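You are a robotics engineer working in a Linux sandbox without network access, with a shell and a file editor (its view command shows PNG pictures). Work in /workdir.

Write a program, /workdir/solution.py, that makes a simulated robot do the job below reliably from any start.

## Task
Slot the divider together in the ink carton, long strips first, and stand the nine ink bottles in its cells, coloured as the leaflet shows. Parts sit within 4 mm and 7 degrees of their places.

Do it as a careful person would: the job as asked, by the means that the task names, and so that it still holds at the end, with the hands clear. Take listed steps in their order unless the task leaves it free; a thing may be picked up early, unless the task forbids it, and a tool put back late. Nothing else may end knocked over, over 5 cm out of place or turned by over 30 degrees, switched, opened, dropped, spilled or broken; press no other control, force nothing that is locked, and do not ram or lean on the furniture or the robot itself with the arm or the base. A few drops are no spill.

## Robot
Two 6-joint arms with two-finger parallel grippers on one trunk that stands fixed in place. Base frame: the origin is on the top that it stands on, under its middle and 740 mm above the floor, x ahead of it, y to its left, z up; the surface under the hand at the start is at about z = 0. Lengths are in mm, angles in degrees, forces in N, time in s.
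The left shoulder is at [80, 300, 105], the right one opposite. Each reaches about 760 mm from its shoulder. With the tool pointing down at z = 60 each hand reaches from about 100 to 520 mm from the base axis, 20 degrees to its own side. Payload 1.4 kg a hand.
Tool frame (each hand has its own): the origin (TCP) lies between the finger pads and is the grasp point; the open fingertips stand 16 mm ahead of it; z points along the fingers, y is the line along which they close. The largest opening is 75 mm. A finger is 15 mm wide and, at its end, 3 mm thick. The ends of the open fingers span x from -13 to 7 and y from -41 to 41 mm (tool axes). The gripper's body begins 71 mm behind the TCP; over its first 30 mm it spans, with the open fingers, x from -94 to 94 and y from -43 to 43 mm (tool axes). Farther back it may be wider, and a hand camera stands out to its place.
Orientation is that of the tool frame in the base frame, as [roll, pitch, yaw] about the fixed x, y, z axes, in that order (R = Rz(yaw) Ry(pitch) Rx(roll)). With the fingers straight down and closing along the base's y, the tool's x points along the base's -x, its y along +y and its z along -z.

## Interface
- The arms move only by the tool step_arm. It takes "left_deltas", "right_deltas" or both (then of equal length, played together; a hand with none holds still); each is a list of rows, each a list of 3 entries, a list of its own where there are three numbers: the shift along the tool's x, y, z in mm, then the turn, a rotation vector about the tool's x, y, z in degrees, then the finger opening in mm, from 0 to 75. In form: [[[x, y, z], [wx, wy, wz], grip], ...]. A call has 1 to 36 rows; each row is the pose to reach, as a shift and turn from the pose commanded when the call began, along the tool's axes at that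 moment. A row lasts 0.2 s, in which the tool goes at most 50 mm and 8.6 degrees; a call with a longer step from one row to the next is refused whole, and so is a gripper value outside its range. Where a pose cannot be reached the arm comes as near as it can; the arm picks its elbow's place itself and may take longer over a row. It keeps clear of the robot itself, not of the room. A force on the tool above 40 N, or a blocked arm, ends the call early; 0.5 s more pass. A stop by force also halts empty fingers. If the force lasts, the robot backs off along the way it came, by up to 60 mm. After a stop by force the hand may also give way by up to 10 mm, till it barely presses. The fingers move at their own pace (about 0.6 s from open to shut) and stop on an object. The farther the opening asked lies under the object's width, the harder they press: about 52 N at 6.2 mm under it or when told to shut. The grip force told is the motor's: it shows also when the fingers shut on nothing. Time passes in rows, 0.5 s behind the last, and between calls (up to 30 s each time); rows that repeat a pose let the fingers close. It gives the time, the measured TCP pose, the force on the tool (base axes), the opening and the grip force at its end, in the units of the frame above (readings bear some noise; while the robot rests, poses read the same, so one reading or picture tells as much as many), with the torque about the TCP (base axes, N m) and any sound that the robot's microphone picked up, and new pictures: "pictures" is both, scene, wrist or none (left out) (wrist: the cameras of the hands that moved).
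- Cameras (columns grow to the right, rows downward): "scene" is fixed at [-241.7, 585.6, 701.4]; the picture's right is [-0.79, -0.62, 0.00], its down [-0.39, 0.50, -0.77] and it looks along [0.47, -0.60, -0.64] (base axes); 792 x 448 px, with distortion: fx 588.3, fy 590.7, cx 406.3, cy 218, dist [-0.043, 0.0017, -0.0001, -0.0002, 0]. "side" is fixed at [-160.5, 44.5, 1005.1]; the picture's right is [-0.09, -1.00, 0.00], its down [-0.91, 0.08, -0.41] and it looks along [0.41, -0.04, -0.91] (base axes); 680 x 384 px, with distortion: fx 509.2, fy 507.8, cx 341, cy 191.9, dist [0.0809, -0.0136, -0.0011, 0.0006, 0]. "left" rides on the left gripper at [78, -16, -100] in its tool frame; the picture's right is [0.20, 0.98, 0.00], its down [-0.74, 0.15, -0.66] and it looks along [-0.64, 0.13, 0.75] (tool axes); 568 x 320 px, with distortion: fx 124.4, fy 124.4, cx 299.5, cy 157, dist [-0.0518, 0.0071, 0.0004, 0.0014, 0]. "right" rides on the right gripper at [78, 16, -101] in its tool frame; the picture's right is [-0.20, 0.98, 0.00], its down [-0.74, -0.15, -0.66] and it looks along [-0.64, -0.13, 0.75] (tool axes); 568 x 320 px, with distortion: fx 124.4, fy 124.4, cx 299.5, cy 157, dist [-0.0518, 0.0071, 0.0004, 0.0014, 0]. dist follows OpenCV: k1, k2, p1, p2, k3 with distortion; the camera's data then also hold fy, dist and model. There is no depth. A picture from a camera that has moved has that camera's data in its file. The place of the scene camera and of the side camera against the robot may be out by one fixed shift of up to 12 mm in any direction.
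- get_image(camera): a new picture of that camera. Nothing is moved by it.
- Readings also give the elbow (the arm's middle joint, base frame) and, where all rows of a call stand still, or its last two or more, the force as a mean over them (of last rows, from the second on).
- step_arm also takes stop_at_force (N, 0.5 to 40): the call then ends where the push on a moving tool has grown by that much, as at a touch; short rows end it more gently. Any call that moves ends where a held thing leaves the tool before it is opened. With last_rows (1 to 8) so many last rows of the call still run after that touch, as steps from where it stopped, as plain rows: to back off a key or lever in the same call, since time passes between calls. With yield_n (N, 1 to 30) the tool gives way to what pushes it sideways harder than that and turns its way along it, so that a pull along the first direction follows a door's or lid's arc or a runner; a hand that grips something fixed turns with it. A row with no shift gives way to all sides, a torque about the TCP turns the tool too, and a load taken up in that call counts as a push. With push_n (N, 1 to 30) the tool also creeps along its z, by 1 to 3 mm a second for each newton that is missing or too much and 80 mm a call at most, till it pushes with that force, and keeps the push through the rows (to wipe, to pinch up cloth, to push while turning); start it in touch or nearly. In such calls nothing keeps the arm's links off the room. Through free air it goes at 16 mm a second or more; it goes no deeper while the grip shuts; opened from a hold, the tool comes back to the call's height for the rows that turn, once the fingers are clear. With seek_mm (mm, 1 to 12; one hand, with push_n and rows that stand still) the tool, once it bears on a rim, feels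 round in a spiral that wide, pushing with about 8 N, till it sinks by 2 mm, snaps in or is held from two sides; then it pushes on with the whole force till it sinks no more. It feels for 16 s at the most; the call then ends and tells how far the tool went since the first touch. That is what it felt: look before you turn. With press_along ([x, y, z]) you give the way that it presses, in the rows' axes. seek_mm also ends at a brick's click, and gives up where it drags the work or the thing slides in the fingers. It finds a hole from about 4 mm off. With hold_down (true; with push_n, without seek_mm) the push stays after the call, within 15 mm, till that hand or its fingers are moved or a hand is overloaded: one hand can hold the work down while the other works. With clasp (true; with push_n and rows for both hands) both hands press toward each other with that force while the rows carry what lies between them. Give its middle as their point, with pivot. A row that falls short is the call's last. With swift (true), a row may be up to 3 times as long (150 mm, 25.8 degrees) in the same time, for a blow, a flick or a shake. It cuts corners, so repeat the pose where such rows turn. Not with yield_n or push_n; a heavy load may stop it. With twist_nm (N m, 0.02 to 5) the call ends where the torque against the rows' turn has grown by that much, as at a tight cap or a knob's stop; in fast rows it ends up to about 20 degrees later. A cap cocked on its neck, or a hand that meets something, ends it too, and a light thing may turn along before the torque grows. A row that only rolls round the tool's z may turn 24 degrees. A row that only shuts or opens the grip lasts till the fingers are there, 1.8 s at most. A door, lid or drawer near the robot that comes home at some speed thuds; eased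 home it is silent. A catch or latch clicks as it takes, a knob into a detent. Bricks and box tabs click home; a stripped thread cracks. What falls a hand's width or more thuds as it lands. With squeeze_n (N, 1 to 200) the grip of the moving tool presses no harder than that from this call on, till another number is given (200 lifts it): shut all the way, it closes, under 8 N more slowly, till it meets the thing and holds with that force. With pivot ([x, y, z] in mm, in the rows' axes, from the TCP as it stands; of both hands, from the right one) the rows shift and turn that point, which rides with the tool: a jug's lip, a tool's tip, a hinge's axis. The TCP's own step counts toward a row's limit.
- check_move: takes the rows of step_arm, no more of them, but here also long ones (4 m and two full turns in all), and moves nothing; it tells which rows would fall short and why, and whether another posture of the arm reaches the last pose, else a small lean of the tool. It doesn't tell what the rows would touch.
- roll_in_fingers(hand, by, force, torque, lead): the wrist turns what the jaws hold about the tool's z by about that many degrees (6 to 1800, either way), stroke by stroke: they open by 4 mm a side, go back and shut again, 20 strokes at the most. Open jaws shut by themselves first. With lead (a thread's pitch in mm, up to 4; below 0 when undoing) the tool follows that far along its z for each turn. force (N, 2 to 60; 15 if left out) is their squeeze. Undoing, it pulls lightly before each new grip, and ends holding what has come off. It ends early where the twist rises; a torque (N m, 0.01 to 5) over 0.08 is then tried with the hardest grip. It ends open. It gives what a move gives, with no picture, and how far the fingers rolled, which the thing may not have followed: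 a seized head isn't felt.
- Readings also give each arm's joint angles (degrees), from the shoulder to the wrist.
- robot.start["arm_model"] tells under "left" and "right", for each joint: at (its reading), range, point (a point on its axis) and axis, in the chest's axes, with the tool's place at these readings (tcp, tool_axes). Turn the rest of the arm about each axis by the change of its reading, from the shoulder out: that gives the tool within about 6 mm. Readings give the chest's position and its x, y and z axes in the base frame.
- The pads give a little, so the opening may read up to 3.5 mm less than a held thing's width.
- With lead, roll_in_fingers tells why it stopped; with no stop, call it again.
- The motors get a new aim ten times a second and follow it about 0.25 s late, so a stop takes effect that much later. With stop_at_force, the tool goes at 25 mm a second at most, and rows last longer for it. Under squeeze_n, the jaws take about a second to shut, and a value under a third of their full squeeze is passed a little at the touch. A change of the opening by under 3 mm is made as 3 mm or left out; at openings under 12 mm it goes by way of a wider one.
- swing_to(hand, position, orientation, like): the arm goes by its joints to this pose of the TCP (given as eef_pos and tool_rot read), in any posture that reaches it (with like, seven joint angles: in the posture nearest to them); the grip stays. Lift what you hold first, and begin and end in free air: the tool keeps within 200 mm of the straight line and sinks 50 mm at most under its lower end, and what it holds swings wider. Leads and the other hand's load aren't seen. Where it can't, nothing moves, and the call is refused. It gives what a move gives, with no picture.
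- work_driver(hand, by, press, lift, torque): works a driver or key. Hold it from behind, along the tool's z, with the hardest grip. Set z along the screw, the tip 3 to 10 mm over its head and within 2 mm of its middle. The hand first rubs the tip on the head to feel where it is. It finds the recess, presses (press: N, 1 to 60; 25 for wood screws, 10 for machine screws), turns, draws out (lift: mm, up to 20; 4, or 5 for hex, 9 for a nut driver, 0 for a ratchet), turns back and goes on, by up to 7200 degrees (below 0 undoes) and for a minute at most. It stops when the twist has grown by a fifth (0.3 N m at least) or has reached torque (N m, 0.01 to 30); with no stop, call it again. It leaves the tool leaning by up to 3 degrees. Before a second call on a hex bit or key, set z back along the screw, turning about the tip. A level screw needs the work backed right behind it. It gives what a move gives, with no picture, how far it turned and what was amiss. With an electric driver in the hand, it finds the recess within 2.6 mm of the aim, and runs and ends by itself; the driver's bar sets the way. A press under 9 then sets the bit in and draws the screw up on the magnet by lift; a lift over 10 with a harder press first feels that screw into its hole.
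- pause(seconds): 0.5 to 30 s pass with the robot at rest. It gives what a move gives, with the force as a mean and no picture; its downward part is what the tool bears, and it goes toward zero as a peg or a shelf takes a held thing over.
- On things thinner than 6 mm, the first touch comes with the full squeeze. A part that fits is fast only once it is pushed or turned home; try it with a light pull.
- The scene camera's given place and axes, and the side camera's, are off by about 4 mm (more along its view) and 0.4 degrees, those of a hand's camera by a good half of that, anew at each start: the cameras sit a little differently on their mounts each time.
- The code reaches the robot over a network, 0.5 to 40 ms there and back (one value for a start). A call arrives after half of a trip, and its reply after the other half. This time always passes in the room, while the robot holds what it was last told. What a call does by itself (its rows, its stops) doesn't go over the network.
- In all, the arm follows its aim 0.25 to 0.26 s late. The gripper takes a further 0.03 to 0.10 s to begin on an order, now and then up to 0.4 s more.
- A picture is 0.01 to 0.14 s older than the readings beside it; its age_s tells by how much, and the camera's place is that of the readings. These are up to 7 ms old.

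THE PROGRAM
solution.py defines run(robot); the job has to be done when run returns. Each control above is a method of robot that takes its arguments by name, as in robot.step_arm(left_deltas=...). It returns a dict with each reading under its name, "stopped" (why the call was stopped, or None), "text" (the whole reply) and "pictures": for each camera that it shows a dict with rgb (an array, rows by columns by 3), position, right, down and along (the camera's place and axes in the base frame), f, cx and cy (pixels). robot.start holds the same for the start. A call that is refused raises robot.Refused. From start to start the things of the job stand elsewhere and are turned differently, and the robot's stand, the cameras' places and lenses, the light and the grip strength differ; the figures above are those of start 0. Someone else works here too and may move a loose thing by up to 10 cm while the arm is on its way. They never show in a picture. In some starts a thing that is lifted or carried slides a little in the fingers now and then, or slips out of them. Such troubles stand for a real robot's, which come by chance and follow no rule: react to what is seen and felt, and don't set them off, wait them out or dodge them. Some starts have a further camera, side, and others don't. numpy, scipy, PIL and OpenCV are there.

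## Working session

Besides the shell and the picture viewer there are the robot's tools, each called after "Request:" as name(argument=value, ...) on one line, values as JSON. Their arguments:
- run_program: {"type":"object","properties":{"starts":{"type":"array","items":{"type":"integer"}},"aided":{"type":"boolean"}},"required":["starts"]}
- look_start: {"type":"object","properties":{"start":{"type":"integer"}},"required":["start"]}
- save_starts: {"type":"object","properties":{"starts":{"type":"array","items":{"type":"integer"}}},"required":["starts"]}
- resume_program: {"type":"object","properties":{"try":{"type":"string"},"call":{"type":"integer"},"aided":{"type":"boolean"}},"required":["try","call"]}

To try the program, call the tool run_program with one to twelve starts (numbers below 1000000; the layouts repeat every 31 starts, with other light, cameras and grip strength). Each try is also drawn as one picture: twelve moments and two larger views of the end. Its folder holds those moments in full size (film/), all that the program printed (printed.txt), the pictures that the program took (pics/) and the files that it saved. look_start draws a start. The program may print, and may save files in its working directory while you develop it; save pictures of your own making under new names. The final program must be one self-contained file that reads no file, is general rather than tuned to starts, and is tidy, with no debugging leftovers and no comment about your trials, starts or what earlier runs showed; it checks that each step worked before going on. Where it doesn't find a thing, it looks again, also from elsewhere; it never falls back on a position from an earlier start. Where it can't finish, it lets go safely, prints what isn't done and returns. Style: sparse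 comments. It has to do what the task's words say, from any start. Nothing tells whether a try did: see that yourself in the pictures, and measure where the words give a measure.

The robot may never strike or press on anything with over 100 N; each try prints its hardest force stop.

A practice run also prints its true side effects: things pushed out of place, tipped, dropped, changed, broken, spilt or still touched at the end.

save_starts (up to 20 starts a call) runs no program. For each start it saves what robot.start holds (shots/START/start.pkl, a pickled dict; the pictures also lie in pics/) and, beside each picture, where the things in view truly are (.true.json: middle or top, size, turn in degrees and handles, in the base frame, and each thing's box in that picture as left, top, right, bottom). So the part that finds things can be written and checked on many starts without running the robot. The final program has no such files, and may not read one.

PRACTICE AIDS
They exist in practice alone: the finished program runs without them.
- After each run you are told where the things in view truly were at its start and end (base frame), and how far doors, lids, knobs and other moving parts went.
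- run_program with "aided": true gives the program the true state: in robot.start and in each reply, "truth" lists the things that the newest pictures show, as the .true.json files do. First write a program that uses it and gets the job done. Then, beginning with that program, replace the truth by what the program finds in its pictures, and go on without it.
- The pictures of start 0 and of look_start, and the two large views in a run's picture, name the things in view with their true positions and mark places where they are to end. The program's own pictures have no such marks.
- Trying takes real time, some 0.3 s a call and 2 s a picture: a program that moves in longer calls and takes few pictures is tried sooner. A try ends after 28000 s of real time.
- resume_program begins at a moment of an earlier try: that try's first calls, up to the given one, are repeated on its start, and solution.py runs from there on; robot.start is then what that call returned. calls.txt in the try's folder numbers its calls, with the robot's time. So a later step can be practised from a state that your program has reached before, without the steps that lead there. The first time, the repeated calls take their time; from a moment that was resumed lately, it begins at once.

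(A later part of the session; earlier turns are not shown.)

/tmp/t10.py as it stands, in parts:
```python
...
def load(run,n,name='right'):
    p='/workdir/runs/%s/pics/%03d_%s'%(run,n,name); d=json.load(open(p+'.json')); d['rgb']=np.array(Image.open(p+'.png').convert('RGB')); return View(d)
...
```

```bash
cd /workdir/dev; sed -n 1,330p src/07_job.py
```

```text
# ---------------------------------------------------------------- how the parts are handled

STRIP_SEATS = ([pose((0, side * CELL_PITCH[1] / 2, CARD + STRIP_HEIGHT / 2)) for side in (-1, 1)]
               + [pose((side * CELL_PITCH[0] / 2, 0, CARD + STRIP_HEIGHT / 2), 90 * DEG * EZ) for side in (-1, 1)])
CELLS = [pose((*(CELL_PITCH * [k % 3 - 1, 1 - k // 3]), CARD)) for k in range(9)]
PARKED = CARRY - 25 * DEG * np.eye(6)[0]
FAR = np.radians([0.0, -12, 85, 75, 90, 0])
OUTLOOKS = [[(CARRY, 25, 0), (CARRY, 70, 0)], [(FAR, 50, 70), (FAR, 10, -70), (FAR, 0, 70)]]
Part = namedtuple("Part", "kind holder seat")
Lift = namedtuple("Lift", "cost holder frames entry")
Plan = namedtuple("Plan", "cost arm carried part pick place")
NO_LIFT = Lift(np.inf, None, None, None)


def no_goal(arm, carried, solids):
    return NO_LIFT._replace(cost=0.0)


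def tilt_cost(tilt):
    return 0.012 * abs(tilt - 15) + 0.4 * (tilt > 35)


class Entry:
    """A slanted way into a tight seat: one edge of the part dips in first, on the side that way points to."""

    def __init__(self, kind, seat, way):
        self.kind, self.seat, self.way = kind, seat, way
        self.edges = [seat[:3, 3] * [1, 1, 0] + sign * way * kind.span / 2 + CARD * EZ for sign in (1, -1)]
        self.sides = np.array([CARTON[2] - CARD if abs(edge @ way) > 60 else STRIP_HEIGHT for edge in self.edges])
        self.angle = np.arcsin((kind.lead + self.sides[1] - self.sides[0]) / kind.span)

    def frame(self, out, depth, share=1.0):
        """The part with a share of the slant, its first edge that deep and that far beyond touching the side."""
        angle = self.angle * share
        out += self.kind.play - max(depth, self.kind.dip) * np.tan(angle)
        shift = out * self.way + (self.sides[0] - depth) * EZ
        return pose(self.edges[0] + shift, np.cross(EZ, self.way) * angle) @ pose(-self.edges[0]) @ self.seat

    def raised(self, height):
        return pose(height * EZ) @ self.seat

    def depths(self, frame):
        """How far the first and the second edge lie below the tops of their sides."""
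        return self.sides + CARD - apply(frame @ inverse(self.seat), self.edges)[:, 2]


class Strip:
    """lead is how much deeper than the second edge the first one goes in, and gap how far from its side."""

    width, squeeze, wide, ajar, tracker = CARD, 18.0, 28.0, 20.0, Flutes
    play, lead, dip, gap, push, late_slant, slack = 1.0, 16.0, 8.0, 3.5, 1.5, 0.7, 3.5
    pick_heights, place_heights = [0, 22, 45, 65, 85], [0, 30, 60, 75, 90]
    fine, turns = ((2, 1.0, 2.5), (1, 1.2, 0.8)), np.array([0, np.pi])
    # The farther the hand sits toward -x, the less of the strip its camera sees.
    grasps = [(tilt_cost(tilt) + cost, grasp((x - 5 + tilt / 4, 0, 13), tilt * DEG))
              for tilt in (-25, -12, -6, 0, 10, 20, 30, 35, 40, 48)
              for x, cost in [(0, 0), (24, 0.5), (48, 0.7), (-24, 0.9), (-48, 2.5)]]

    def __init__(self, size):
        self.size, self.name, self.model, self.span = size, size + " strip", strip_model(size), STRIP_LENGTH[size]
        self.hover, self.leeway = (5.0, np.array([9.0, 1.8])) if size == "long" else (25.0, np.inf)
        self.load = np.c_[grid(np.linspace(-1, 1, 7) * (self.span / 2 - 4), [0], [-17, 17]), np.full(14, 4.0)]

    def entries(self, seat):
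        return [(0.0, Entry(self, seat, sign * seat[:3, 0])) for sign in (-1, 1)]

    def shows(self, view, frame):
        return zigzag(view, self.span, frame) > (0.38 if self.size == "long" else 0.7)


class StripToPress(Strip):
    """A strip in its seat, met from above by the shut fingertips."""

    wide, turns = 0.0, np.arange(4) * 90 * DEG
    grasps = [(tilt_cost(tilt), grasp((0, 0, STRIP_HEIGHT / 2 + 8), tilt * DEG)) for tilt in (0, 10, 20, 30)]


class Bottle:
    width, squeeze, wide, ajar, tracker = 2 * CAP_RADIUS, 45.0, 50.0, 36.0, Outline
    play, lead, dip, gap, push, late_slant, slack = 1.5, 10.0, 5.0, 4.5, 2.0, 0.0, 9.0
    pick_heights, place_heights = [0, 20, 40, 66, 92], [0, 27, 54, 73, 92]
    fine, hover, leeway = ((0.9, 0.9, 2.0), (1.5, 1.5, 10)), 4.0, 1.7
    turns = np.arange(24) * 15 * DEG
    grasps = [(tilt_cost(tilt), grasp((0, 0, 70), tilt * DEG)) for tilt in (-12, -6, 0, 6, 12, 22, 32, 42, 50)]
    load = np.c_[np.vstack([ring(12, 7, 8), ring(12, 40, 8)]), np.full(16, 8.0)]
    span = 2 * BOTTLE_RADIUS

    def __init__(self, ink):
        self.ink, self.name, self.model = ink, ink + " bottle", BOTTLES[ink]

    def entries(self, seat):
        """The cells are tight along y only and are filled from +y on; the camera judges distance least well."""
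        options = [Entry(self, seat, way) for way in (-EY, EY)]
        return [(12 * entry.angle ** 2 + 2.0 * (entry.way[1] > 0 and entry.sides[0] == STRIP_HEIGHT)
                 + 0.4 * seat[1, 0] ** 2, entry) for entry in options]

    def shows(self, view, frame):
        found = fit(view, self.model, frame, np.diag(limits((3, 2, 4), (1, 1, 0.01)) ** 2))
        return found.support > 0.45 and found.count >= 10 and between(frame, found.frame)[2] < 7


class BottleByCap(Bottle):
    """A fallen bottle, taken so that it can be stood up."""

    wide = 44.0
    grasps = [(0.3 * (tilt < 0), grasp((0, 0, 70), tilt * DEG)) for tilt in (-63, -55, -40, -22, 0, 22, 40, 55, 63)]


class BottleByBody(Bottle):
    """A fallen bottle, taken so that it can be laid down another way round."""

    width, wide = 2 * BOTTLE_RADIUS, 62.0
    grasps = [(abs(tilt - 90) / 60 + 0.5 * (z < 30), grasp((0, 0, z), sign * tilt * DEG))
              for tilt in range(54, 127, 18) for sign in (1, -1) for z in (30, 14)]


# ---------------------------------------------------------------- the job

class Job:
    def __init__(self, robot):
        self.robot, self.scene = robot, Scene(robot)
        self.slots, self.strips, self.chart, self.filled = [0, 1, 2, 3], [], (), 0
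        self.arm, self.held, self.carried, self.tracker = None, None, None, None
        self.way_out, self.drift, self.stale, self.under_way = [], np.zeros(3), True, False
        self.tried = Counter()
        self.right = -500.0  # The hands keep out of the room beyond this y, where nothing of the job stands.

    # ---- getting about

    def obstacles(self, arm, without=None):
        scene = self.scene
        self.right = min([self.right] + [thing.value[1] - 200 for thing in scene.things + [without] if thing])
        solids = POLE + [box((-900, -1500, -100), (1500, 1500, 0)), box((-900, -1500, 0), (-130, 1500, 1500)),
                         box((-900, -1500, 0), (1500, self.right, 1500))]
        if scene.leaflet is not None:
            sheet = on_sheet([-900, 215], [-5, 300])
            solids += placed([hull(np.vstack([sheet, sheet * [0, 1, 1] + 300 * EX])),
                              box((170, -1500, 0), (900, 1500, 1500))], scene.leaflet)
        solids += [solid for other in scene.arms if other is not arm for solid in arm_bulk(other, PARKED)]
        if without and without is scene.stand:
            solids += placed(stand_model(self.slots[1:]).solids, without.frame)
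        return solids + [solid for thing in scene.things if thing is not without for solid in thing.bulk()]

    def travel(self, posture):
        arm, self.way_out = self.arm, []
        spheres = hand_spheres(arm, arm.opening)
        if self.held:
            spheres = np.vstack([spheres, np.c_[apply(self.carried, self.held.load[:, :3]), self.held.load[:, 3]]])
        arm.follow(route(arm, posture, spheres, self.obstacles(arm)), 30.0, True)

    def use(self, arm):
        if self.arm not in (None, arm):
            self.travel(PARKED)
        self.arm = arm

    def postures(self, holder, frames):
        postures, room = self.arm.solve(holder.frame @ np.asarray(frames) @ inverse(self.carried))
        if room.min() < -1 * DEG:
            raise Failed("the place is out of the %s arm's reach" % self.arm.name)
        return postures

    def glide(self, holder, frames, pace, learn=True):
        self.arm.follow(self.postures(holder, frames), pace, learn)

    def steer(self, holder, frame, shift, turn, **options):
        return self.arm.steer(holder.frame @ frame, self.carried, limits(shift, turn), **options)

    def approach(self, lift):
        """Goes to the top of a lift, looks about, and notes the way back out of it."""
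        self.travel(self.postures(lift.holder, lift.frames[-1:])[0])
        view = self.check(lift.holder, 15) if lift.holder in self.scene.things else self.look()
        self.scene.spot_bottles(view)
        self.way_out = self.postures(lift.holder, lift.frames)
        return view

    def hover(self, plan, opening):
        self.use(plan.arm)
        self.carried, plan.arm.grip = plan.carried, opening
        return self.approach(plan.pick)

    def withdraw(self):
        """Rises straight up at first, then along the lift that the hand came down."""
        arm, way, self.way_out = self.arm, self.way_out, []
        heights = [arm.tool(posture)[2, 3] - arm.frame[2, 3] for posture in way]
        above = [k for k, height in enumerate(heights) if height > 10]
        if above:
            posture, room = arm.solve(pose(heights[above[0]] * EZ) @ arm.frame)
            arm.follow([posture if room > 0 else way[above[0]]], 7.0)
        if above[1:]:
            arm.follow(way[above[1:]], 15.0, arm.aim_known)

    # ---- looking

    def survey(self):
        """Looks over the table from more and more places, till all that is needed has been found."""
        scene = self.scene
        if self.arm:
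            self.travel(PARKED)
        for arm in scene.arms:
            arm.follow([np.r_[arm.posture[0], CARRY[1:]], PARKED], 35.0)
        scene.views, views = [], [scene.look(eye) for eye in scene.cameras + scene.arms]
        for outlooks in OUTLOOKS:
            for arm in scene.arms:
                for posture, heading, roll in outlooks:
                    goal = posture + np.radians([heading, 0, 0, 0, 0, roll])
                    arm.follow([np.r_[arm.posture[0], CARRY[1:5], arm.posture[5]], goal], 35.0, True)
                    views.append(scene.look(arm))
                arm.follow([np.r_[arm.posture[0], CARRY[1:]], PARKED], 35.0, True)
            scene.digest(views)
            views = []
            self.chart = max(scene.charts, key=scene.charts.get, default=())
            found = scene.carton and scene.stand and not scene.carton.lost and not scene.stand.lost
            if found and scene.chart_known and not self.missing():
                break
        if not (found and self.chart):
            raise Failed("the carton, the stand or the leaflet is nowhere to be seen")
        self.stale = False
        if scene.upset and self.missing():
            for _ in self.inspect():
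                if not self.missing():
                    break

    def inspect(self, *parts):
        """Pictures, one by one, from above these parts and then above the carton's middle, with either hand."""
        arms = sorted(self.scene.arms, key=lambda arm: arm is not self.arm)
        for arm, part in itertools.product(arms, [*parts, Part(Bottle(INKS[0]), self.scene.carton, pose(20 * EZ))]):
            plan = self.plan(part, no_goal, [arm])
            if plan:
                yield self.hover(plan, 75.0)

    def confirm(self, kind, seat):
        """Whether a picture, from here or else from elsewhere, shows the part in its seat."""
        scene = self.scene
        others = self.inspect(Part(kind, scene.carton, seat))
        for view in itertools.chain([self.check(scene.carton, np.inf, True)], others):
            scene.prepare(view)
            if kind.shows(view, inverse(view.frame) @ scene.carton.frame @ seat):
                return True
            scene.upset = True
        return False

    def missing(self):
        wanted = Counter(self.chart[self.filled + isinstance(self.held, Bottle):])
        return wanted - Counter(bottle.name for bottle in self.scene.bottles)

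    def look(self):
        """A picture from the working hand, which also tells how the part now sits between the fingers."""
        arm, kind, scene = self.arm, self.held, self.scene
        view = scene.look(arm)
        if kind:
            if arm.opening < 0.5 * kind.width:
                raise Failed("the %s has slipped out" % kind.name)
            scene.prepare(view)
            guess = inverse(arm.mount) @ self.carried
            self.tracker = self.tracker or kind.tracker(view, kind, guess)
            frame, match = self.tracker.find(view, guess, apply(inverse(self.carried), 8 * EZ))
            self.last = match, self.carried, frame, view.in_front #DEV
            if match > 0.55:
                self.carried = arm.mount @ frame
            view.hand = view.hand + placed(kind.model.solids, inverse(arm.mount) @ self.carried, 2.0)
        return view

    def check(self, thing, leeway, may_be_hidden=False):
        """Measures where the thing stands before the hand; fails if that is not as expected."""
        scene, view = self.scene, self.look()
        if thing.name in INKS:
            scene.observe(view, scene.carton, scene.carton.value, 0.7)
        before = inverse(view.frame) @ thing.frame
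        scene.loosen(thing, thing.jitter)
        if not (scene.locate(view, thing, (0, 25) if may_be_hidden else (0, 25, 120)) or may_be_hidden):
            thing.lost = self.stale = True
            if thing.name in INKS:
                scene.forget(thing)
                scene.upset = True
                scene.spot_bottles(view)
                self.stale = bool(self.missing())
            raise Failed("the %s is no longer there" % thing.name)
        levers = [1, 1, 1, 60, 60, 60 * (thing.name not in INKS)]
        moved = np.linalg.norm(between(before, inverse(view.frame) @ thing.frame) * levers)
        self.out = moved #DEV
        if moved > leeway:
            raise Failed("the %s has moved" % thing.name)
        return view

    # ---- planning

    def plan_lift(self, arm, part, carried, solids):
        kind, frame = part.kind, part.holder.frame
        seats = [frame @ part.seat @ pose(turn=turn * EZ) for turn in kind.turns]
        frames, costs = best_columns(arm, seats, kind.pick_heights, carried, kind.wide, kind.load, solids)
        return Lift(costs.min(), part.holder, inverse(frame) @ frames[costs.argmin()], None)

    def into(self, kind, target):
        """A goal: for an arm and its grasp, the best way down into a seat in the carton."""
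        def goal(arm, carried, solids):
            carton, hold = self.scene.carton, (carried, kind.ajar, kind.load, solids)
            seats = [target @ pose(turn=turn * EZ) for turn in kind.turns]
            frames, costs = best_columns(arm, carton.frame @ seats, kind.place_heights, *hold)
            options = [(costs[k] + cost + 0.15 * entry.way @ self.drift, k, entry)
                       for k in np.flatnonzero(costs < np.inf) for cost, entry in kind.entries(seats[k])]
            if not options:
                return NO_LIFT
            slanted = [[entry.frame(0, kind.lead), entry.frame(-kind.gap, -5)] for _, _, entry in options]
            totals = 0.5 * rate(arm, carton.frame @ np.array(slanted), *hold) + [option[0] for option in options]
            _, k, entry = options[totals.argmin()]
            return Lift(totals.min(), carton, inverse(carton.frame) @ frames[k], entry)
        return goal

    def aside(self, kind, upright, onward):
        """A goal: the best way to set a bottle on the table so that the onward goal can be reached from there."""
        @functools.cache
        def rests(arm):
            places = self.scene.spots(arm)
            if upright:
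                return [standing(kind.ink, place) for place in places]
            return [Fallen(kind.ink, place, np.arctan2(*(arm.points[0, :2] - place)[::-1]) + turn * DEG)
                    for place in places[:5] for turn in (0, -40, 40, -75, 75)]

        @functools.cache
        def next_plan(rest):
            return self.plan(Part((Bottle if upright else BottleByCap)(kind.ink), rest, np.eye(4)), onward)

        def goal(arm, carried, solids):
            lifts = [self.plan_lift(arm, Part(kind, rest, np.eye(4)), carried, solids) for rest in rests(arm)]
            lifts = [lift._replace(cost=lift.cost + rank / len(lifts)) for rank, lift in enumerate(lifts)]
            usable = (lift for lift in sorted(lifts, key=lambda lift: lift.cost)
                      if lift.cost < np.inf and next_plan(lift.holder))
            return min(itertools.islice(usable, 2), key=lambda lift: lift.cost + next_plan(lift.holder).cost,
                       default=NO_LIFT)
```

```bash
cd /workdir/dev; sed -n 330,625p src/07_job.py; cat wrap.py; cat mk.sh
```

```text
                       default=NO_LIFT)
        return goal

    def plan(self, part, goal, arms=None):
        """The best arm and grasp that take the part from where it is to the goal; None if there is none."""
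        best, least, things = None, np.inf, self.scene.things
        if part.holder.name in INKS:
            self.scene.forget(part.holder)
        for arm in arms or self.scene.arms:
            solids = self.obstacles(arm, part.holder)
            for cost, carried in sorted(part.kind.grasps, key=lambda option: option[0]):
                cost += 0.2 * (arm is not self.arm) + 0.5 * self.tried[arm, carried.tobytes()] ** 2
                pick = cost < least and self.plan_lift(arm, part, carried, solids)
                place = pick and cost + pick.cost < least and goal(arm, carried, solids)
                if place and cost + pick.cost + place.cost < least:
                    least = cost + pick.cost + place.cost
                    best = Plan(least, arm, carried, part, pick, place)
        self.scene.things = things
        return best

    def goals(self, kind, target):
        """Where a part may go next, each with the way to hold it: to its seat, or else by way of the table."""
        seat = self.into(kind, target)
        if isinstance(kind, Strip):
            return [(kind, seat)]
        upright, by_body = self.aside(kind, True, seat), BottleByBody(kind.ink)
        return [(BottleByCap(kind.ink), upright), (by_body, self.aside(by_body, False, upright)),
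                (kind, seat), (kind, upright)]

    def parts(self, kind):
        """The parts that can be taken in this way, the likeliest first."""
        scene = self.scene
        if isinstance(kind, Strip):
            return [Part(kind, scene.stand, slot_frame(slot)) for slot in self.slots[:1] if slot == len(self.strips)]
        upright = type(kind) is Bottle
        bottles = [bottle for bottle in scene.bottles if bottle.name == kind.ink and bottle.round == upright]
        bottles.sort(key=lambda b: np.linalg.norm(b.value[:2] - scene.carton.value[:2]) - 2000 * min(b.score, 0.8))
        return [Part(kind, bottle, np.eye(4)) for bottle in bottles]

    def choose(self, kind, target):
        for way, goal in self.goals(kind, target):
            plans = []
            for part in self.parts(way):
                plans += filter(None, [self.plan(part, goal)])
                if plans and plans[-1].cost < 4:
                    break
            if plans:
                return min(plans, key=lambda plan: plan.cost)
        self.stale = self.scene.upset = True
        raise Failed("no %s is in sight and in reach" % kind.name)

    def replan(self, kind, target):
        """The way on for the part that is held."""
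        for way, goal in self.goals(kind, target):
            if type(way) is type(self.held):
                place = goal(self.arm, self.carried, self.obstacles(self.arm))
                if place.cost < np.inf:
                    return place
        raise Failed("there is no way on for the %s" % kind.name)

    # ---- taking and placing

    def take(self, plan):
        arm, kind, holder, frames = plan.arm, plan.part.kind, plan.part.holder, plan.pick.frames
        self.tried[arm, plan.carried.tobytes()] += 1
        self.hover(plan, kind.wide)
        hold = self.carried, kind.wide - 4, kind.load, self.obstacles(arm, holder)
        if rate(arm, holder.frame @ frames[None], *hold)[0] == np.inf:
            raise Failed("the way to the %s is no longer free" % kind.name)
        self.glide(holder, frames[-2:0:-1], 15.0)
        self.check(holder, 8)
        self.steer(holder, frames[1], 3.0, 2.0)
        self.glide(holder, frames[:1], 8.0)
        self.check(holder, 5)
        self.steer(holder, frames[0], (1.5, 1.0, 1.3), (1, 1.5, 1.2))
        self.way_out = self.postures(holder, frames)
        away = between(self.carried, inverse(arm.frame) @ holder.frame @ frames[0])
        arm.set_grip(0.0, squeeze_n=kind.squeeze)
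        if not max(kind.width - 4.5, 1.5) < arm.opening < kind.width + 2:
            raise Failed("the %s is not between the fingers" % kind.name)
        self.held, self.carried, self.tracker = kind, nudged(self.carried, away * [1, 0, 1, 0, 1, 0]), None
        self.under_way, self.tried = True, Counter()
        if holder is self.scene.stand:
            holder.model = stand_model(self.slots[1:])
            self.slots.pop(0)
        else:
            self.scene.forget(holder)
        self.look()
        self.withdraw()
        return plan.place

    def depths(self, entry):
        self.check(self.scene.carton, 20, True)
        return entry.depths(inverse(self.scene.carton.frame) @ self.arm.frame @ self.carried)

    def enter(self, entry):
        """Dips the first edge in, lays it against its side, and goes on down till the second edge is in too."""
        kind, carton = self.held, self.scene.carton
        gap, dip, push = kind.gap, kind.dip, kind.push
        for _ in range(3):
            self.check(carton, 15)
            self.steer(carton, entry.frame(-gap, -5), (1.3, 1.3, 2.5), (1.2, 0.8, 1.2))
            dipped = entry.frame(-gap, dip)
            self.glide(carton, [dipped], 3.0)
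            self.steer(carton, dipped, (2.0, 2.0, 1.2), 1.5, tries=2, learn=False)
            if self.depths(entry)[0] > 0.6 * dip:
                self.steer(carton, dipped, (2.0, 1.5, 1.4), (1.5, 1.0, 1.5), tries=2, learn=False)
                deep = kind.lead + 3.5
                way = [entry.frame(push, 1.15 * dip), entry.frame(push + 2.5, deep),
                       entry.frame(push + 3.5, deep, kind.late_slant)]
                self.glide(carton, way, 2.0, False)
                self.drift += entry.way
                if self.depths(entry).min() > (deep - kind.lead * kind.late_slant) * 0.45:
                    return
                NOTE('second edge caught') #DEV
                self.glide(carton, [entry.frame(0, kind.lead - 2), entry.frame(0, dip)], 3.0, False)
                push += 1.5
            else:
                NOTE('first edge caught') #DEV
                gap += 1.0
            self.glide(carton, [entry.frame(-gap, -5)], 4.0, False)
        raise Failed("the %s has caught on an edge" % kind.name)

    def insert(self, place):
        kind, carton, entry = self.held, place.holder, place.entry
        self.approach(place)
        self.glide(carton, [*place.frames[-2:-1], entry.frame(-kind.gap, -5)], 10.0)
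        self.enter(entry)
        self.glide(carton, [entry.frame(-kind.play, kind.lead + 3.5, 0), entry.raised(kind.hover)], 3.0, False)
        for _ in range(3):
            off = self.settle(entry)
            if np.linalg.norm(off[:2] / kind.leeway) < 1:
                break
        if off[2] > kind.slack:
            raise Failed("the %s does not go down" % kind.name)
        self.let_go(kind.ajar)

    def settle(self, entry):
        """Lines the part up over its seat and sets it down; tells how far off the seat it ends."""
        kind, carton = self.held, self.scene.carton
        if self.offset(entry)[2] < kind.hover / 2:
            self.glide(carton, [entry.raised(kind.hover)], 3.0, False)
        self.check(carton, 10, True)
        self.steer(carton, entry.raised(kind.hover), *kind.fine, tries=4, learn=False)
        for _ in range(3):
            self.glide(carton, [entry.raised(-1.5)], 4.0, False)
            self.check(carton, 20, True)
            if self.offset(entry)[2] < 1.5:
                break
        return self.offset(entry)

    def offset(self, entry):
        return between(self.scene.carton.frame @ entry.seat, self.arm.frame @ self.carried)[:3]

    def lower(self, most):
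        """Lowers the hand till something bears it."""
        arm, start = self.arm, self.arm.frame
        for depth in np.arange(5, most, 5.0):
            posture, room = arm.solve(pose(-depth * EZ) @ start)
            if room < -1 * DEG:
                break
            arm.follow([posture], 5.0)
            if arm.frame[2, 3] > start[2, 3] - depth + 4.5:
                break

    def set_down(self, place):
        self.approach(place)
        self.glide(place.holder, place.frames[-2:0:-1], 12.0)
        self.lower(45)
        self.let_go(self.held.wide)
        self.under_way = False
        self.withdraw()
        self.scene.spot_bottles(self.look())
        self.stale = bool(self.missing())

    def press(self, kind, seat):
        """Pushes a strip down into its slots."""
        carton = self.scene.carton
        plan = self.plan(Part(StripToPress(kind.size), carton, seat), no_goal)
        if plan:
            self.hover(plan, 0.0)
            self.glide(carton, plan.pick.frames[-2:1:-1], 12.0)
            self.check(carton, 15)
            self.steer(carton, plan.pick.frames[2], 1.2, 2.0)
            self.lower(55)
            self.withdraw()

    def let_go(self, opening):
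        self.held = None
        self.arm.set_grip(opening)

    def recover(self):
        """Brings the hand back up into free air, and looks the table over again if that is needed."""
        arm, scene = self.arm, self.scene
        if self.held:
            arm.note(self.robot.pause(seconds=1.0))
            if arm.opening < 0.5 * self.held.width:
                self.held, self.stale, scene.upset = None, True, True
                for bottle in scene.bottles:
                    bottle.score = 0.0
        if arm:
            if not self.held and arm.grip == 0:
                self.let_go(Bottle.ajar)
            self.withdraw()
        for arm in scene.arms:
            if not arm.aim_known:
                arm.restate_aim()
        if self.stale:
            self.survey()

    def advance(self, kind, seat):
        """Does the next thing that brings a part of this kind to its seat; True once it is seen there."""
        self.recover()
        if self.held or not self.under_way:
            place = self.replan(kind, seat) if self.held else self.take(self.choose(kind, seat))
            (self.insert if place.entry else self.set_down)(place)
            return False
        seated = self.confirm(kind, seat)
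        if not seated and kind.name == "short strip":
            self.press(kind, seat)
            seated = self.confirm(kind, seat)
        # The long strips stand loose till a short one locks them.
        if len(self.strips) < 3 and not all(self.confirm(Strip(size), at) for size, at in self.strips):
            raise Stuck("a long strip has fallen over in the carton")
        self.under_way = False
        if not seated:
            raise Failed("the %s is not in its seat" % kind.name)
        return True

    def put(self, kind, seat):
        """Seats a part, starting over from wherever a try goes wrong."""
        scene, troubles = self.scene, Counter()
        for _ in range(24):
            try:
                if self.advance(kind, seat):
                    scene.forget(nearest(scene.bottles, (scene.carton.frame @ seat)[:2, 3], 30))
                    scene.upset = not all(bottle.round for bottle in scene.bottles)
                    return
            except (Failed, self.robot.Refused) as trouble:
                NOTE(trouble) #DEV
                troubles[str(trouble)] += 1
                if troubles[str(trouble)] == 4:
                    break
        raise Stuck("; ".join(troubles))

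    def work(self):
        scene = self.scene
        for (size, _), seat in zip(STAND_SLOTS, STRIP_SEATS):
            self.put(Strip(size), seat)
            self.strips.append((size, seat))
            scene.carton.model = carton_model(self.strips)
        for ink, cell in zip(self.chart, CELLS):
            self.put(Bottle(ink), cell)
            scene.carton.contents += [solid._replace(hue=ink) for solid in placed(BOTTLE_BULK, cell)]
            self.filled += 1

    def set_aside(self):
        """Puts the held part on a bare spot of the table."""
        arm, kind = self.arm, self.held
        seat = pose(STRIP_HEIGHT / 2 * EZ * isinstance(kind, Strip))
        lifts = [self.plan_lift(arm, Part(kind, standing(INKS[0], place), seat), self.carried, self.obstacles(arm))
                 for place in self.scene.spots(arm)]
        place = min(lifts, key=lambda lift: lift.cost, default=NO_LIFT)
        if place.cost < np.inf:
            self.set_down(place)

    def clear_away(self):
        """Lets go of whatever is still held, on something that bears it, and parks the hand."""
        troubles, self.stale = (Failed, self.robot.Refused), False
        with contextlib.suppress(*troubles):
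            self.recover()
            if self.held:
                self.set_aside()
        with contextlib.suppress(*troubles):
            if self.held:
                self.way_out = [self.arm.posture]
                self.lower(300)
                self.let_go(self.held.wide)
                self.withdraw()
            if self.arm:
                self.travel(PARKED)


def run(robot):
    job = Job(robot)
    try:
        job.work()
        print("Done: the divider is built and the nine bottles stand in their cells.")
    except Stuck as trouble:
        print("Not done: %d of the 4 strips and %d of the 9 bottles are not in place (%s)."
              % (4 - len(job.strips), 9 - job.filled, trouble))
    job.clear_away()
"""Development wrapper: logs what the job does."""
import lib,pickle,time,os,traceback
from lib import *
DROP=[None]; CFG={}; T0=time.time(); N=[0]; MOVES=[]; VIEWS=[]; TRUTH=[None]; FITS=[]
F=open('trace.txt','w',buffering=1)
def P(*a): print('%4.0f'%(time.time()-T0),*a,file=F)
class Spy:
    def __init__(s,robot,noside=False):
        s._r=robot; s.start=dict(robot.start); s.Refused=robot.Refused; s.n=0
        if noside: s.start['pictures']={k:v for k,v in robot.start['pictures'].items() if k!='side'}
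    def __getattr__(s,k):
        f=getattr(s._r,k)
        def g(**kw):
            if k=='step_arm' and DROP[0] is not None:
                key=[x for x in kw if x.endswith('_deltas')][0]; rows=kw[key]
                if DROP[0]<len(rows)*0.2:
                    i=max(int(DROP[0]/0.2),0); DROP[0]=None
                    rows=[[a,b,50.0 if j>=i else c] for j,(a,b,c) in enumerate(rows[:i+2])]
                    f(**{**kw,key:rows}); r=dict(f(**{key:[[[0,0,0],[0,0,0],0.0]]},pictures='none')); s.n+=2; s.reply=r
                    r['stopped']='FORCED: the held thing left the tool'; P('   call',s.n,'STOPPED',r['stopped']); return r
                DROP[0]-=len(rows)*0.2+0.5
            r=f(**kw); s.n+=1; s.reply=r
            if r.get('truth'): TRUTH[0]=r['truth']
            if r.get('stopped'): P('   call',s.n,'STOPPED',r['stopped'])
            for line in r['text'].split('\n'):
                if 'sound' in line or 'heard' in line: P('   call',s.n,line)
            return r
        return g
def hook(cls,name,after=None,before=None):
    f=getattr(cls,name)
    def g(self,*a,**k):
        if before: before(self,*a,**k)
        try: r=f(self,*a,**k)
        except Failed as e:
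            pass
            raise
        if after: after(self,r,*a,**k)
        return r
    setattr(cls,name,g)
def fmt(v): return ' '.join('%.1f'%x for x in v)
def force(arm):
    r=arm.robot.reply; return np.array(r.get(arm.name+'_wrist_force',[0,0,0]))
def after_follow(arm,r,path,pace,learn=False,**k):
    MOVES.append((arm.name,*arm.log,arm.aim.copy(),arm.joints.copy(),arm.posture,arm.lag.copy(),force(arm),pace))
    e=between(arm.tool(arm.log[1]),arm.frame); R=arm.frame[:3,:3]
    P('      go#%d rows %d err %s | %s F %s'%(arm.robot.n,arm.log[4],fmt(R@e[:3]),fmt(np.degrees(arm.posture-arm.log[1])),fmt(force(arm))))
hook(Arm,'follow',after_follow)
hook(Arm,'steer',lambda s,r,goal,carried,tol,**k:P('    steer %.1f'%r,fmt(show6(between(goal,s.frame@carried)))))
hook(Arm,'set_grip',lambda s,r,*a,**k:P('    grip',a,s.opening))
def after_scene_look(sc,view,eye):
    N[0]+=1; view.n=N[0]; VIEWS.append((view.n,view.eye.name,view.rgb.astype(np.uint8),view.focal,view.centre,view.dist,view.frame.copy(),TRUTH[0]))
hook(Scene,'look',after_scene_look)
def keep(view,tag,model,frame,extra=None):
    FITS.append((view.n,tag,model,frame,list(view.in_front),extra))
def after_look(job,view):
    if job.held and job.tracker is not CFG.get('tracker'):
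        CFG['tracker']=job.tracker; DROP[0]=None
        if CFG['rng'].random()<CFG.get('drops' if job.held.width>CARD else 'strip_drops',0) and CFG.get('most',9)>0:
            CFG['most']=CFG.get('most',9)-1; DROP[0]=CFG['rng'].uniform(*CFG.get('when',(1.0,7.0))); P('DROP in %.1f s'%DROP[0])
    if job.held:
        m,c,fr,fro=job.last; d=show6(between(c,job.arm.mount@fr))
        P('  pic %d held %.2f'%(view.n,m),fmt(d),'w',job.arm.opening,'SLID' if abs(d).max()>2.5 or m<0.6 else '')
        front=view.in_front; view.in_front=fro; keep(view,'held',job.held.model,fr,inverse(job.arm.mount)@c); view.in_front=front
    else: keep(view,'none',Model(),np.eye(4)) if 0 else None
hook(Job,'look',after_look)
def after_locate(job,view,thing,*a,**k):
    r=job.out
    f,s=job.scene.last
    rel=fmt(show6(between(thing.frame,job.arm.frame@job.carried)))
    if TRUTH[0] and thing.name=='carton':
        c=[t for t in TRUTH[0] if t['name']=='ink carton']; o=[t for t in TRUTH[0] if 'divider' in t['name'] or 'bottle' in t['name']]
        if c and o:
            C=on_table(*c[0]['centre'][:2],thing.value[2]+wrapped(c[0]['yaw']*DEG-thing.value[2],np.pi))
            mid=apply(inverse(thing.frame)@job.arm.frame@job.carried,[0,0,39.5*(job.held is not None and job.held.width>CARD)])
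            t=min(o,key=lambda t:np.linalg.norm(apply(inverse(C),t['centre'])-mid))
            if job.held: rel+=' | true-est '+fmt(apply(inverse(C),t['centre'])-mid)+' tilt %d'%t['tilt']
            else: rel=' '.join('%s(%s)%d'%(t['name'][0],fmt(apply(inverse(C),t['centre'])),t['tilt']) for t in o if (abs(apply(inverse(C),t['centre']))<90).all() and ('divider' in t['name'] or t['tilt']>2 or t['centre'][2]>44))
    P('  pic %d %s out %.1f sup %.2f n %d surp %.0f at'%(view.n,thing.name,r,f.support,f.count,s),fmt(thing.value*[1,1,1/DEG,1,1/DEG][:len(thing.value)]),'| rel',rel)
    job.scene.prepare(view,thing); keep(view,thing.name,thing.model,f.frame)
hook(Job,'check',after_locate)
def after_plan(job,p,kind,*a):
    c=inverse(p.carried)
    P('PLAN',kind.name.split()[0],'call',job.scene.robot.n,p.arm.name,'cost %.1f tilt %.0f x %.0f'%(p.cost,np.degrees(np.arctan2(c[0,2],-c[2,2])),c[0,3]),'pick %.0f place %.0f'%(yaw_of(p.pick.frames[0])/DEG,yaw_of(p.place.frames[0])/DEG),*(['way',p.place.entry.way.round(),'angle %.0f'%(p.place.entry.angle/DEG)] if p.place.entry else ['ASIDE',p.place.holder.value.round(1)]),type(p.part.holder).__name__,p.part.holder.value.round(1))
hook(Job,'choose',after_plan)
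lib.NOTE=lambda t:P('NOTE',t)
hook(Strip,'shows',lambda k,r,view,frame:P('CHECK',r,'pic',view.n,'%.2f'%zigzag(view,k.span,frame)))
def after_shows(k,r,view,frame):
    f=fit(view,k.model,frame,np.diag(limits((3,2,4),(1,1,0.01))**2)); P('CHECK',r,'pic',view.n,'%.2f'%f.support,f.count,fmt(between(frame,f.frame)[:3]))
hook(Bottle,'shows',after_shows)
def after_survey(job,r,*a):
    sc=job.scene
    P('SURVEY',sc.carton.value*[1,1,1/DEG],sc.stand.value*[1,1,1/DEG],sc.leaflet[:2,3],[(''.join(c[0] for c in k),round(float(v),1)) for k,v in sc.charts.items()],' '.join('%s%d(%.0f,%.0f%s)%.2f'%(b.name[0],b.votes,*b.value[:2],'' if b.round else ',LYING %.0f'%(b.value[2]/DEG),b.score) for b in sc.bottles))
    if sc.upset:
        T={}
        for v in VIEWS[-len(sc.views):]:
            for t in v[-1] or []:
                if 'bottle' in t['name'] and (t['tilt']>3 or t['centre'][2]>45): T[(t['name'][0],*np.round(t['centre'][:2],-1))]=t
        P('TRUE fallen',*['%s(%s)t%d'%(t['name'][0],fmt(t['centre']),t['tilt']) for t in T.values()])
hook(Job,'survey',after_survey)
def dump(job,*a,**k):
    import copy
    sc=job.scene
    STATES.append((N[0],sc.robot.n,dict(arms=[(a.value,a.mount.copy(),a.joints,a.play) for a in sc.arms],things=[(t.name,t.value,t.score) for t in sc.things],views=[v.n for v in sc.views],cams=[c.value for c in sc.cameras],leaflet=sc.leaflet,slots=list(job.slots),strips=len(job.strips),bottles=len(sc.carton.contents)//2,arm=job.arm and job.arm.name,drift=job.drift.copy())))
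STATES=[]
hook(Job,'choose',before=dump)
hook(Job,'depths',lambda job,r,*a:P('    depths',fmt(r)))
hook(Scene,'fallen',lambda sc,r,view,ink,place:r and P('      fallen? pic',view.n,ink,fmt(r.value*[1,1,1/DEG,1,1/DEG]),'%.2f'%r.score))
hook(Job,'settle',lambda job,r,*a:P('    settled',fmt(r)))
hook(Job,'lower',lambda job,r,*a:P('    lowered to',fmt((job.arm.frame@job.carried)[:3,3])))
def report():
    T=TRUTH[0] and [v[-1] for v in VIEWS if v[-1] and any(t['name']=='ink carton' for t in v[-1])]
    if not T: return
    T=T[-1]; c=[t for t in T if t['name']=='ink carton'][0]; C=on_table(*c['centre'][:2],c['yaw']*DEG); out=[]
    for key,places in (('long',[s[:3,3] for s in STRIP_SEATS[:2]]),('short',[s[:3,3] for s in STRIP_SEATS[2:]]),('bottle',[s[:3,3]+39.5*EZ for s in CELLS])):
        e=[(min(np.linalg.norm(apply(inverse(C),t['centre'])-p) for p in places),t['tilt']) for t in T if key in t['name']]
        if e: out.append('%s %d: %.1f mm %d deg'%(key,len(e),*np.max(e,0)))
    print('worst',' | '.join(out)); P('WORST',*out)
def main(robot,body=None,noside=False,**cfg):
    CFG.update(cfg,rng=np.random.default_rng(int(np.asarray(robot.start['pictures']['scene']['rgb'],int).sum())))
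    spy=Spy(robot,noside)
    try: (body or lib.run)(spy)
    except Exception: P(traceback.format_exc()); print(traceback.format_exc().strip().split('\n')[-1][:200])
    finally:
        report()
        pickle.dump(STATES,open('states.pkl','wb')); pickle.dump(MOVES,open('moves.pkl','wb'))
        FITS[:]=[(n,t,(m.__class__.__name__,m.solids[0].hue,getattr(m,'lines',None),[tuple(s) for s in m.solids]),fr,[tuple(s) for s in fs],e) for n,t,m,fr,fs,e in FITS]
        pickle.dump((VIEWS,FITS),open('views.pkl','wb')); P('END'); print('real time %.0f s, %d pictures'%(time.time()-T0,N[0]))
def strips_only(robot,count=4):
    job=Job(robot); scene=job.scene
    try:
        for (size,_),seat in list(zip(STAND_SLOTS,STRIP_SEATS))[:count]:
            job.put(Strip(size),seat); job.strips.append((size,seat)); scene.carton.model=carton_model(job.strips)
    except Stuck as e: print('FAILED',e)
    job.clear_away()
#!/bin/bash
# mk.sh 'args'  -> dev wrapper as solution.py
printf "import sys\nsys.path.insert(0,'/workdir/dev')\nimport wrap\ndef run(robot):\n    wrap.main(robot,%s)\n" "$1" > /workdir/solution.py
```

```bash
cd /workdir; ls; ls runs 2>/dev/null | tail -5; cat dev/ptest2.py; python -V; python - <<'E'
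import json,glob
f=glob.glob('/workdir/shots/0/*.true.json')+glob.glob('/workdir/shots/0/pics/*.true.json')
print(f)
for p in f:
    t=json.load(open(p)); t=t if isinstance(t,list) else t.get('things',t)
    print(p,[x['name'] for x in t])
E
```

```text
dev
pics
runs
shots
solution.py
start0
025_start219
025_start220
025_start221
025_start222
025_start223
from ptest import *
def whole(job):
    sc=job.scene; row=[]
    for (size,_),seat in zip(STAND_SLOTS,STRIP_SEATS):
        try: p=job.choose(Strip(size),seat); row.append(desc(p)); job.arm=p.arm
        except Failed: row.append('NONE/99')
        job.slots.pop(0); sc.stand.model=stand_model(job.slots); job.strips.append((size,seat)); sc.carton.model=carton_model(job.strips)
    for ink,cell in zip(job.chart,CELLS):
        if not job.parts(Bottle(ink)): continue
        try: p=job.choose(Bottle(ink),cell); row.append(desc(p)); job.arm=p.arm; sc.things.remove(p.part.holder)
        except Failed: row.append('NONE/99')
        sc.carton.contents+=placed(BOTTLE_BULK,cell)
    return row
Scene.spots=lambda s,a:[]
for seed in map(int,sys.argv[1:]):
  for s in range(31):
    rng=np.random.default_rng(seed*100+s); job=setup(s); sc=job.scene
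    for a in sc.arms: a.value=rng.normal(size=6)*np.radians([1.5,2,2,2.5,2,2])
    sc.leaflet=pose(np.r_[rng.normal(size=2)*8,0])@sc.leaflet
    row=whole(job); bad=['%d:%s'%(i,r) for i,r in enumerate(row) if float(r.split('/')[1])>8]
    if bad: print(seed,s,*bad,flush=True)
Python 3.13.15
['/workdir/shots/0/pics/000_side.true.json', '/workdir/shots/0/pics/000_scene.true.json', '/workdir/shots/0/pics/000_right.true.json', '/workdir/shots/0/pics/000_left.true.json']
/workdir/shots/0/pics/000_side.true.json ['ink carton', 'long divider strip', 'short divider strip', 'long divider strip', 'short divider strip', 'red ink bottle', 'green ink bottle', 'blue ink bottle', 'green ink bottle', 'yellow ink bottle', 'green ink bottle', 'blue ink bottle', 'green ink bottle', 'red ink bottle', 'strip stand', 'red plug']
/workdir/shots/0/pics/000_scene.true.json ['ink carton', 'long divider strip', 'short divider strip', 'long divider strip', 'short divider strip', 'red ink bottle', 'green ink bottle', 'blue ink bottle', 'green ink bottle', 'yellow ink bottle', 'green ink bottle', 'blue ink bottle', 'green ink bottle', 'red ink bottle', 'strip stand', 'red plug']
/workdir/shots/0/pics/000_right.true.json ['ink carton', 'long divider strip', 'short divider strip', 'long divider strip', 'short divider strip', 'red ink bottle', 'green ink bottle', 'blue ink bottle', 'green ink bottle', 'yellow ink bottle', 'green ink bottle', 'blue ink bottle', 'green ink bottle', 'red ink bottle', 'strip stand', 'red plug']
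/workdir/shots/0/pics/000_left.true.json ['ink carton', 'long divider strip', 'short divider strip', 'long divider strip', 'short divider strip', 'red ink bottle', 'green ink bottle', 'blue ink bottle', 'green ink bottle', 'yellow ink bottle', 'green ink bottle', 'blue ink bottle', 'green ink bottle', 'red ink bottle', 'strip stand', 'red plug']
```

```bash
cd /workdir; d=$(ls -d */025_start222 2>/dev/null); echo $d; grep -nE "PLAN|NOTE|DROP|SURVEY|TRUE|green out" $d/trace.txt | tail -50 | cut -c1-220
```

```text
runs/025_start222
17: 191 SURVEY [ 438.25 -247.98  -78.74] [385.43 -60.53 -97.02] [ 565.76 -279.36] [('bgrgygrgb', 1.9)] r2(254,-426)0.90 g2(311,-247)0.90 g2(250,-31)0.87 g2(611,-580)0.86 g2(503,-480)0.87 b2(487,-396)0.90 b2(232,-332)0.92
18: 193 PLAN long call 36 right cost 2.0 tilt 10 x -3 pick 180 place -0 way [1. 0. 0.] angle 6 Thing [385.4 -60.5  -1.7]
66: 246 PLAN long call 70 right cost 3.3 tilt 10 x -3 pick 180 place 0 way [-1. -0. -0.] angle 6 Thing [385.1 -59.6  -1.7]
115: 316 PLAN short call 104 right cost 1.9 tilt 20 x -2 pick 180 place 90 way [0. 1. 0.] angle 7 Thing [386.7 -59.1  -1.7]
166: 369 PLAN short call 139 right cost 2.2 tilt 20 x -2 pick 180 place 90 way [-0. -1. -0.] angle 7 Thing [386.9 -58.7  -1.7]
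212: 418 PLAN blue call 170 right cost 1.5 tilt 32 x -3 pick -15 place 90 way [0. 1. 0.] angle 9 Thing [ 490.2 -395.8    0. ]
260: 458 PLAN green call 203 right cost 1.5 tilt 32 x -3 pick 15 place 90 way [0. 1. 0.] angle 9 Thing [ 313.4 -247.1   -0. ]
262: 461   pic 74 green out 0.7 sup 0.87 n 47 surp 1 at 313.3 -247.6 -1.1 | rel 7.8 4.4 97.3 0.3 -2.4 15.4
264: 464   pic 75 green out 0.7 sup 0.82 n 47 surp 3 at 313.4 -247.0 -1.2 | rel -3.3 -2.6 16.9 -0.1 0.6 14.8
268: 466   pic 76 green out 0.6 sup 0.72 n 42 surp 4 at 313.8 -247.3 -1.3 | rel 0.9 0.5 -0.3 0.1 0.1 15.0
303: 504 PLAN red call 233 right cost 2.0 tilt 32 x -3 pick -45 place 75 way [0. 1. 0.] angle 9 Thing [ 256.5 -426.6    0. ]
347: 555 PLAN green call 264 right cost 1.7 tilt 22 x -2 pick -30 place 105 way [-0. -1. -0.] angle 14 Thing [ 506.2 -479.8    0. ]
349: 558   pic 94 green out 2.2 sup 0.88 n 46 surp 1 at 506.0 -479.5 1.3 | rel 2.0 -1.7 92.2 -0.5 -5.1 -30.8
351: 561   pic 95 green out 0.5 sup 0.92 n 48 surp 2 at 505.7 -479.2 1.3 | rel 0.2 -0.6 25.3 -0.2 -0.5 -29.5
355: 563   pic 96 green out 1.0 sup 0.75 n 42 surp 3 at 506.4 -479.5 1.3 | rel 1.0 0.1 2.0 -0.0 -0.3 -29.9
359: 566 DROP in 3.6 s
364: 571 NOTE FORCED: the held thing left the tool
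376: 689 SURVEY [ 438.05 -242.43  -79.4 ] [387.41 -57.74 -95.5 ] [ 565.76 -279.36] [('bgrgygrgb', 1.9)] g2(250,-30)0.88 g2(617,-575)0.85 b2(235,-331)0.92 y2(375,-410)0.87 r2(356,-568)0.93 g2(563,-511,LYING -32)0.84
377: 689 TRUE fallen g(533.0 -528.0 19.0)t92
394: 771 NOTE the green bottle is not in its seat
395: 848 PLAN green call 309 right cost 7.0 tilt 108 x -8 pick 15 place -0 ASIDE [ 240.  -590.     0.8   20.     0. ] Fallen [ 563.2 -511.1   -0.6   19.3    0. ]
398: 869   pic 110 green out 7.0 sup 0.90 n 52 surp 5 at 562.9 -510.9 -31.4 19.3 -0.0 | rel -100.2 -4.5 3.6 -0.3 -6.5 16.2
402: 895 NOTE the green has moved
405: 919 PLAN green call 317 right cost 1.1 tilt 22 x -2 pick 60 place 105 way [-0. -1. -0.] angle 14 Thing [249.5 -29.4  -0. ]
407: 928   pic 112 green out 1.1 sup 0.84 n 43 surp 1 at 249.1 -29.0 -1.0 | rel 2.3 1.8 85.4 -0.2 0.1 60.8
409: 934   pic 113 green out 0.4 sup 0.72 n 39 surp 1 at 248.8 -29.0 -1.0 | rel -2.7 -2.7 17.5 -0.5 0.5 59.9
413: 937   pic 114 green out 0.7 sup 0.71 n 40 surp 2 at 248.5 -28.7 -1.1 | rel -1.4 1.3 1.7 0.1 -0.1 60.6
451:1008 PLAN yellow call 350 right cost 1.2 tilt 22 x -2 pick -15 place 90 way [-0. -1. -0.] angle 14 Thing [ 375.1 -409.5   -0.1]
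496:1082 PLAN green call 381 right cost 3.8 tilt 50 x -5 pick -30 place 90 way [-0. -1. -0.] angle 14 Thing [ 617.8 -573.6    0. ]
498:1092 NOTE the green is no longer there
511:1189 SURVEY [ 438.19 -241.54  -79.32] [387.25 -56.98 -95.38] [ 565.76 -279.36] [('bgrgygrgb', 1.9)] b2(236,-330)0.92 r2(357,-568)0.93 g2(567,-513,LYING -31)0.84 g2(617,-573)0.85
512:1189 TRUE fallen g(533.0 -528.0 19.0)t92
513:1244 PLAN green call 400 right cost 10.4 tilt 108 x -8 pick 15 place 0 ASIDE [ 250.  -580.     0.9   20.     0. ] Fallen [ 566.6 -513.3   -0.5   18.3   -0. ]
515:1262 NOTE the green has moved
516:1299 PLAN green call 402 right cost 9.1 tilt 108 x -8 pick 15 place 0 ASIDE [ 250.  -580.     0.9   20.     0. ] Fallen [ 565.7 -512.8   -0.5   18.4   -0. ]
519:1322 NOTE the green is no longer there
520:1324 PLAN green call 404 right cost 4.4 tilt 50 x -5 pick -30 place 90 way [-0. -1. -0.] angle 14 Thing [ 617.2 -573.3    0. ]
522:1330 NOTE the green has moved
523:1334 PLAN green call 406 right cost 6.1 tilt 50 x -5 pick -30 place 90 way [-0. -1. -0.] angle 14 Thing [ 642.7 -592.5    0. ]
525:1339 NOTE the green is no longer there
536:1419 SURVEY [ 437.86 -240.75  -79.28] [386.78 -56.29 -95.33] [ 565.76 -279.36] [('bgrgygrgb', 1.9)] b2(235,-330)0.92 r2(357,-567)0.93 g2(564,-511,LYING -33)0.83 g2(617,-572)0.84
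537:1419 TRUE fallen g(533.0 -528.0 19.0)t92
538:1464 PLAN green call 425 right cost 8.6 tilt 108 x -8 pick 15 place -0 ASIDE [220.    0.   -3.4  20.    0. ] Fallen [ 563.6 -510.6   -0.6   19.5    0. ]
540:1479   pic 153 green out 7.9 sup 0.93 n 51 surp 3 at 564.0 -510.5 -32.0 19.5 -0.2 | rel -98.6 -8.2 3.1 1.0 -6.3 15.8
544:1489 NOTE the green has moved
547:1498 PLAN green call 431 right cost 8.4 tilt 50 x -5 pick -15 place 90 way [-0. -1. -0.] angle 14 Thing [ 617.1 -572.1    0. ]
549:1504 NOTE the green is no longer there
```

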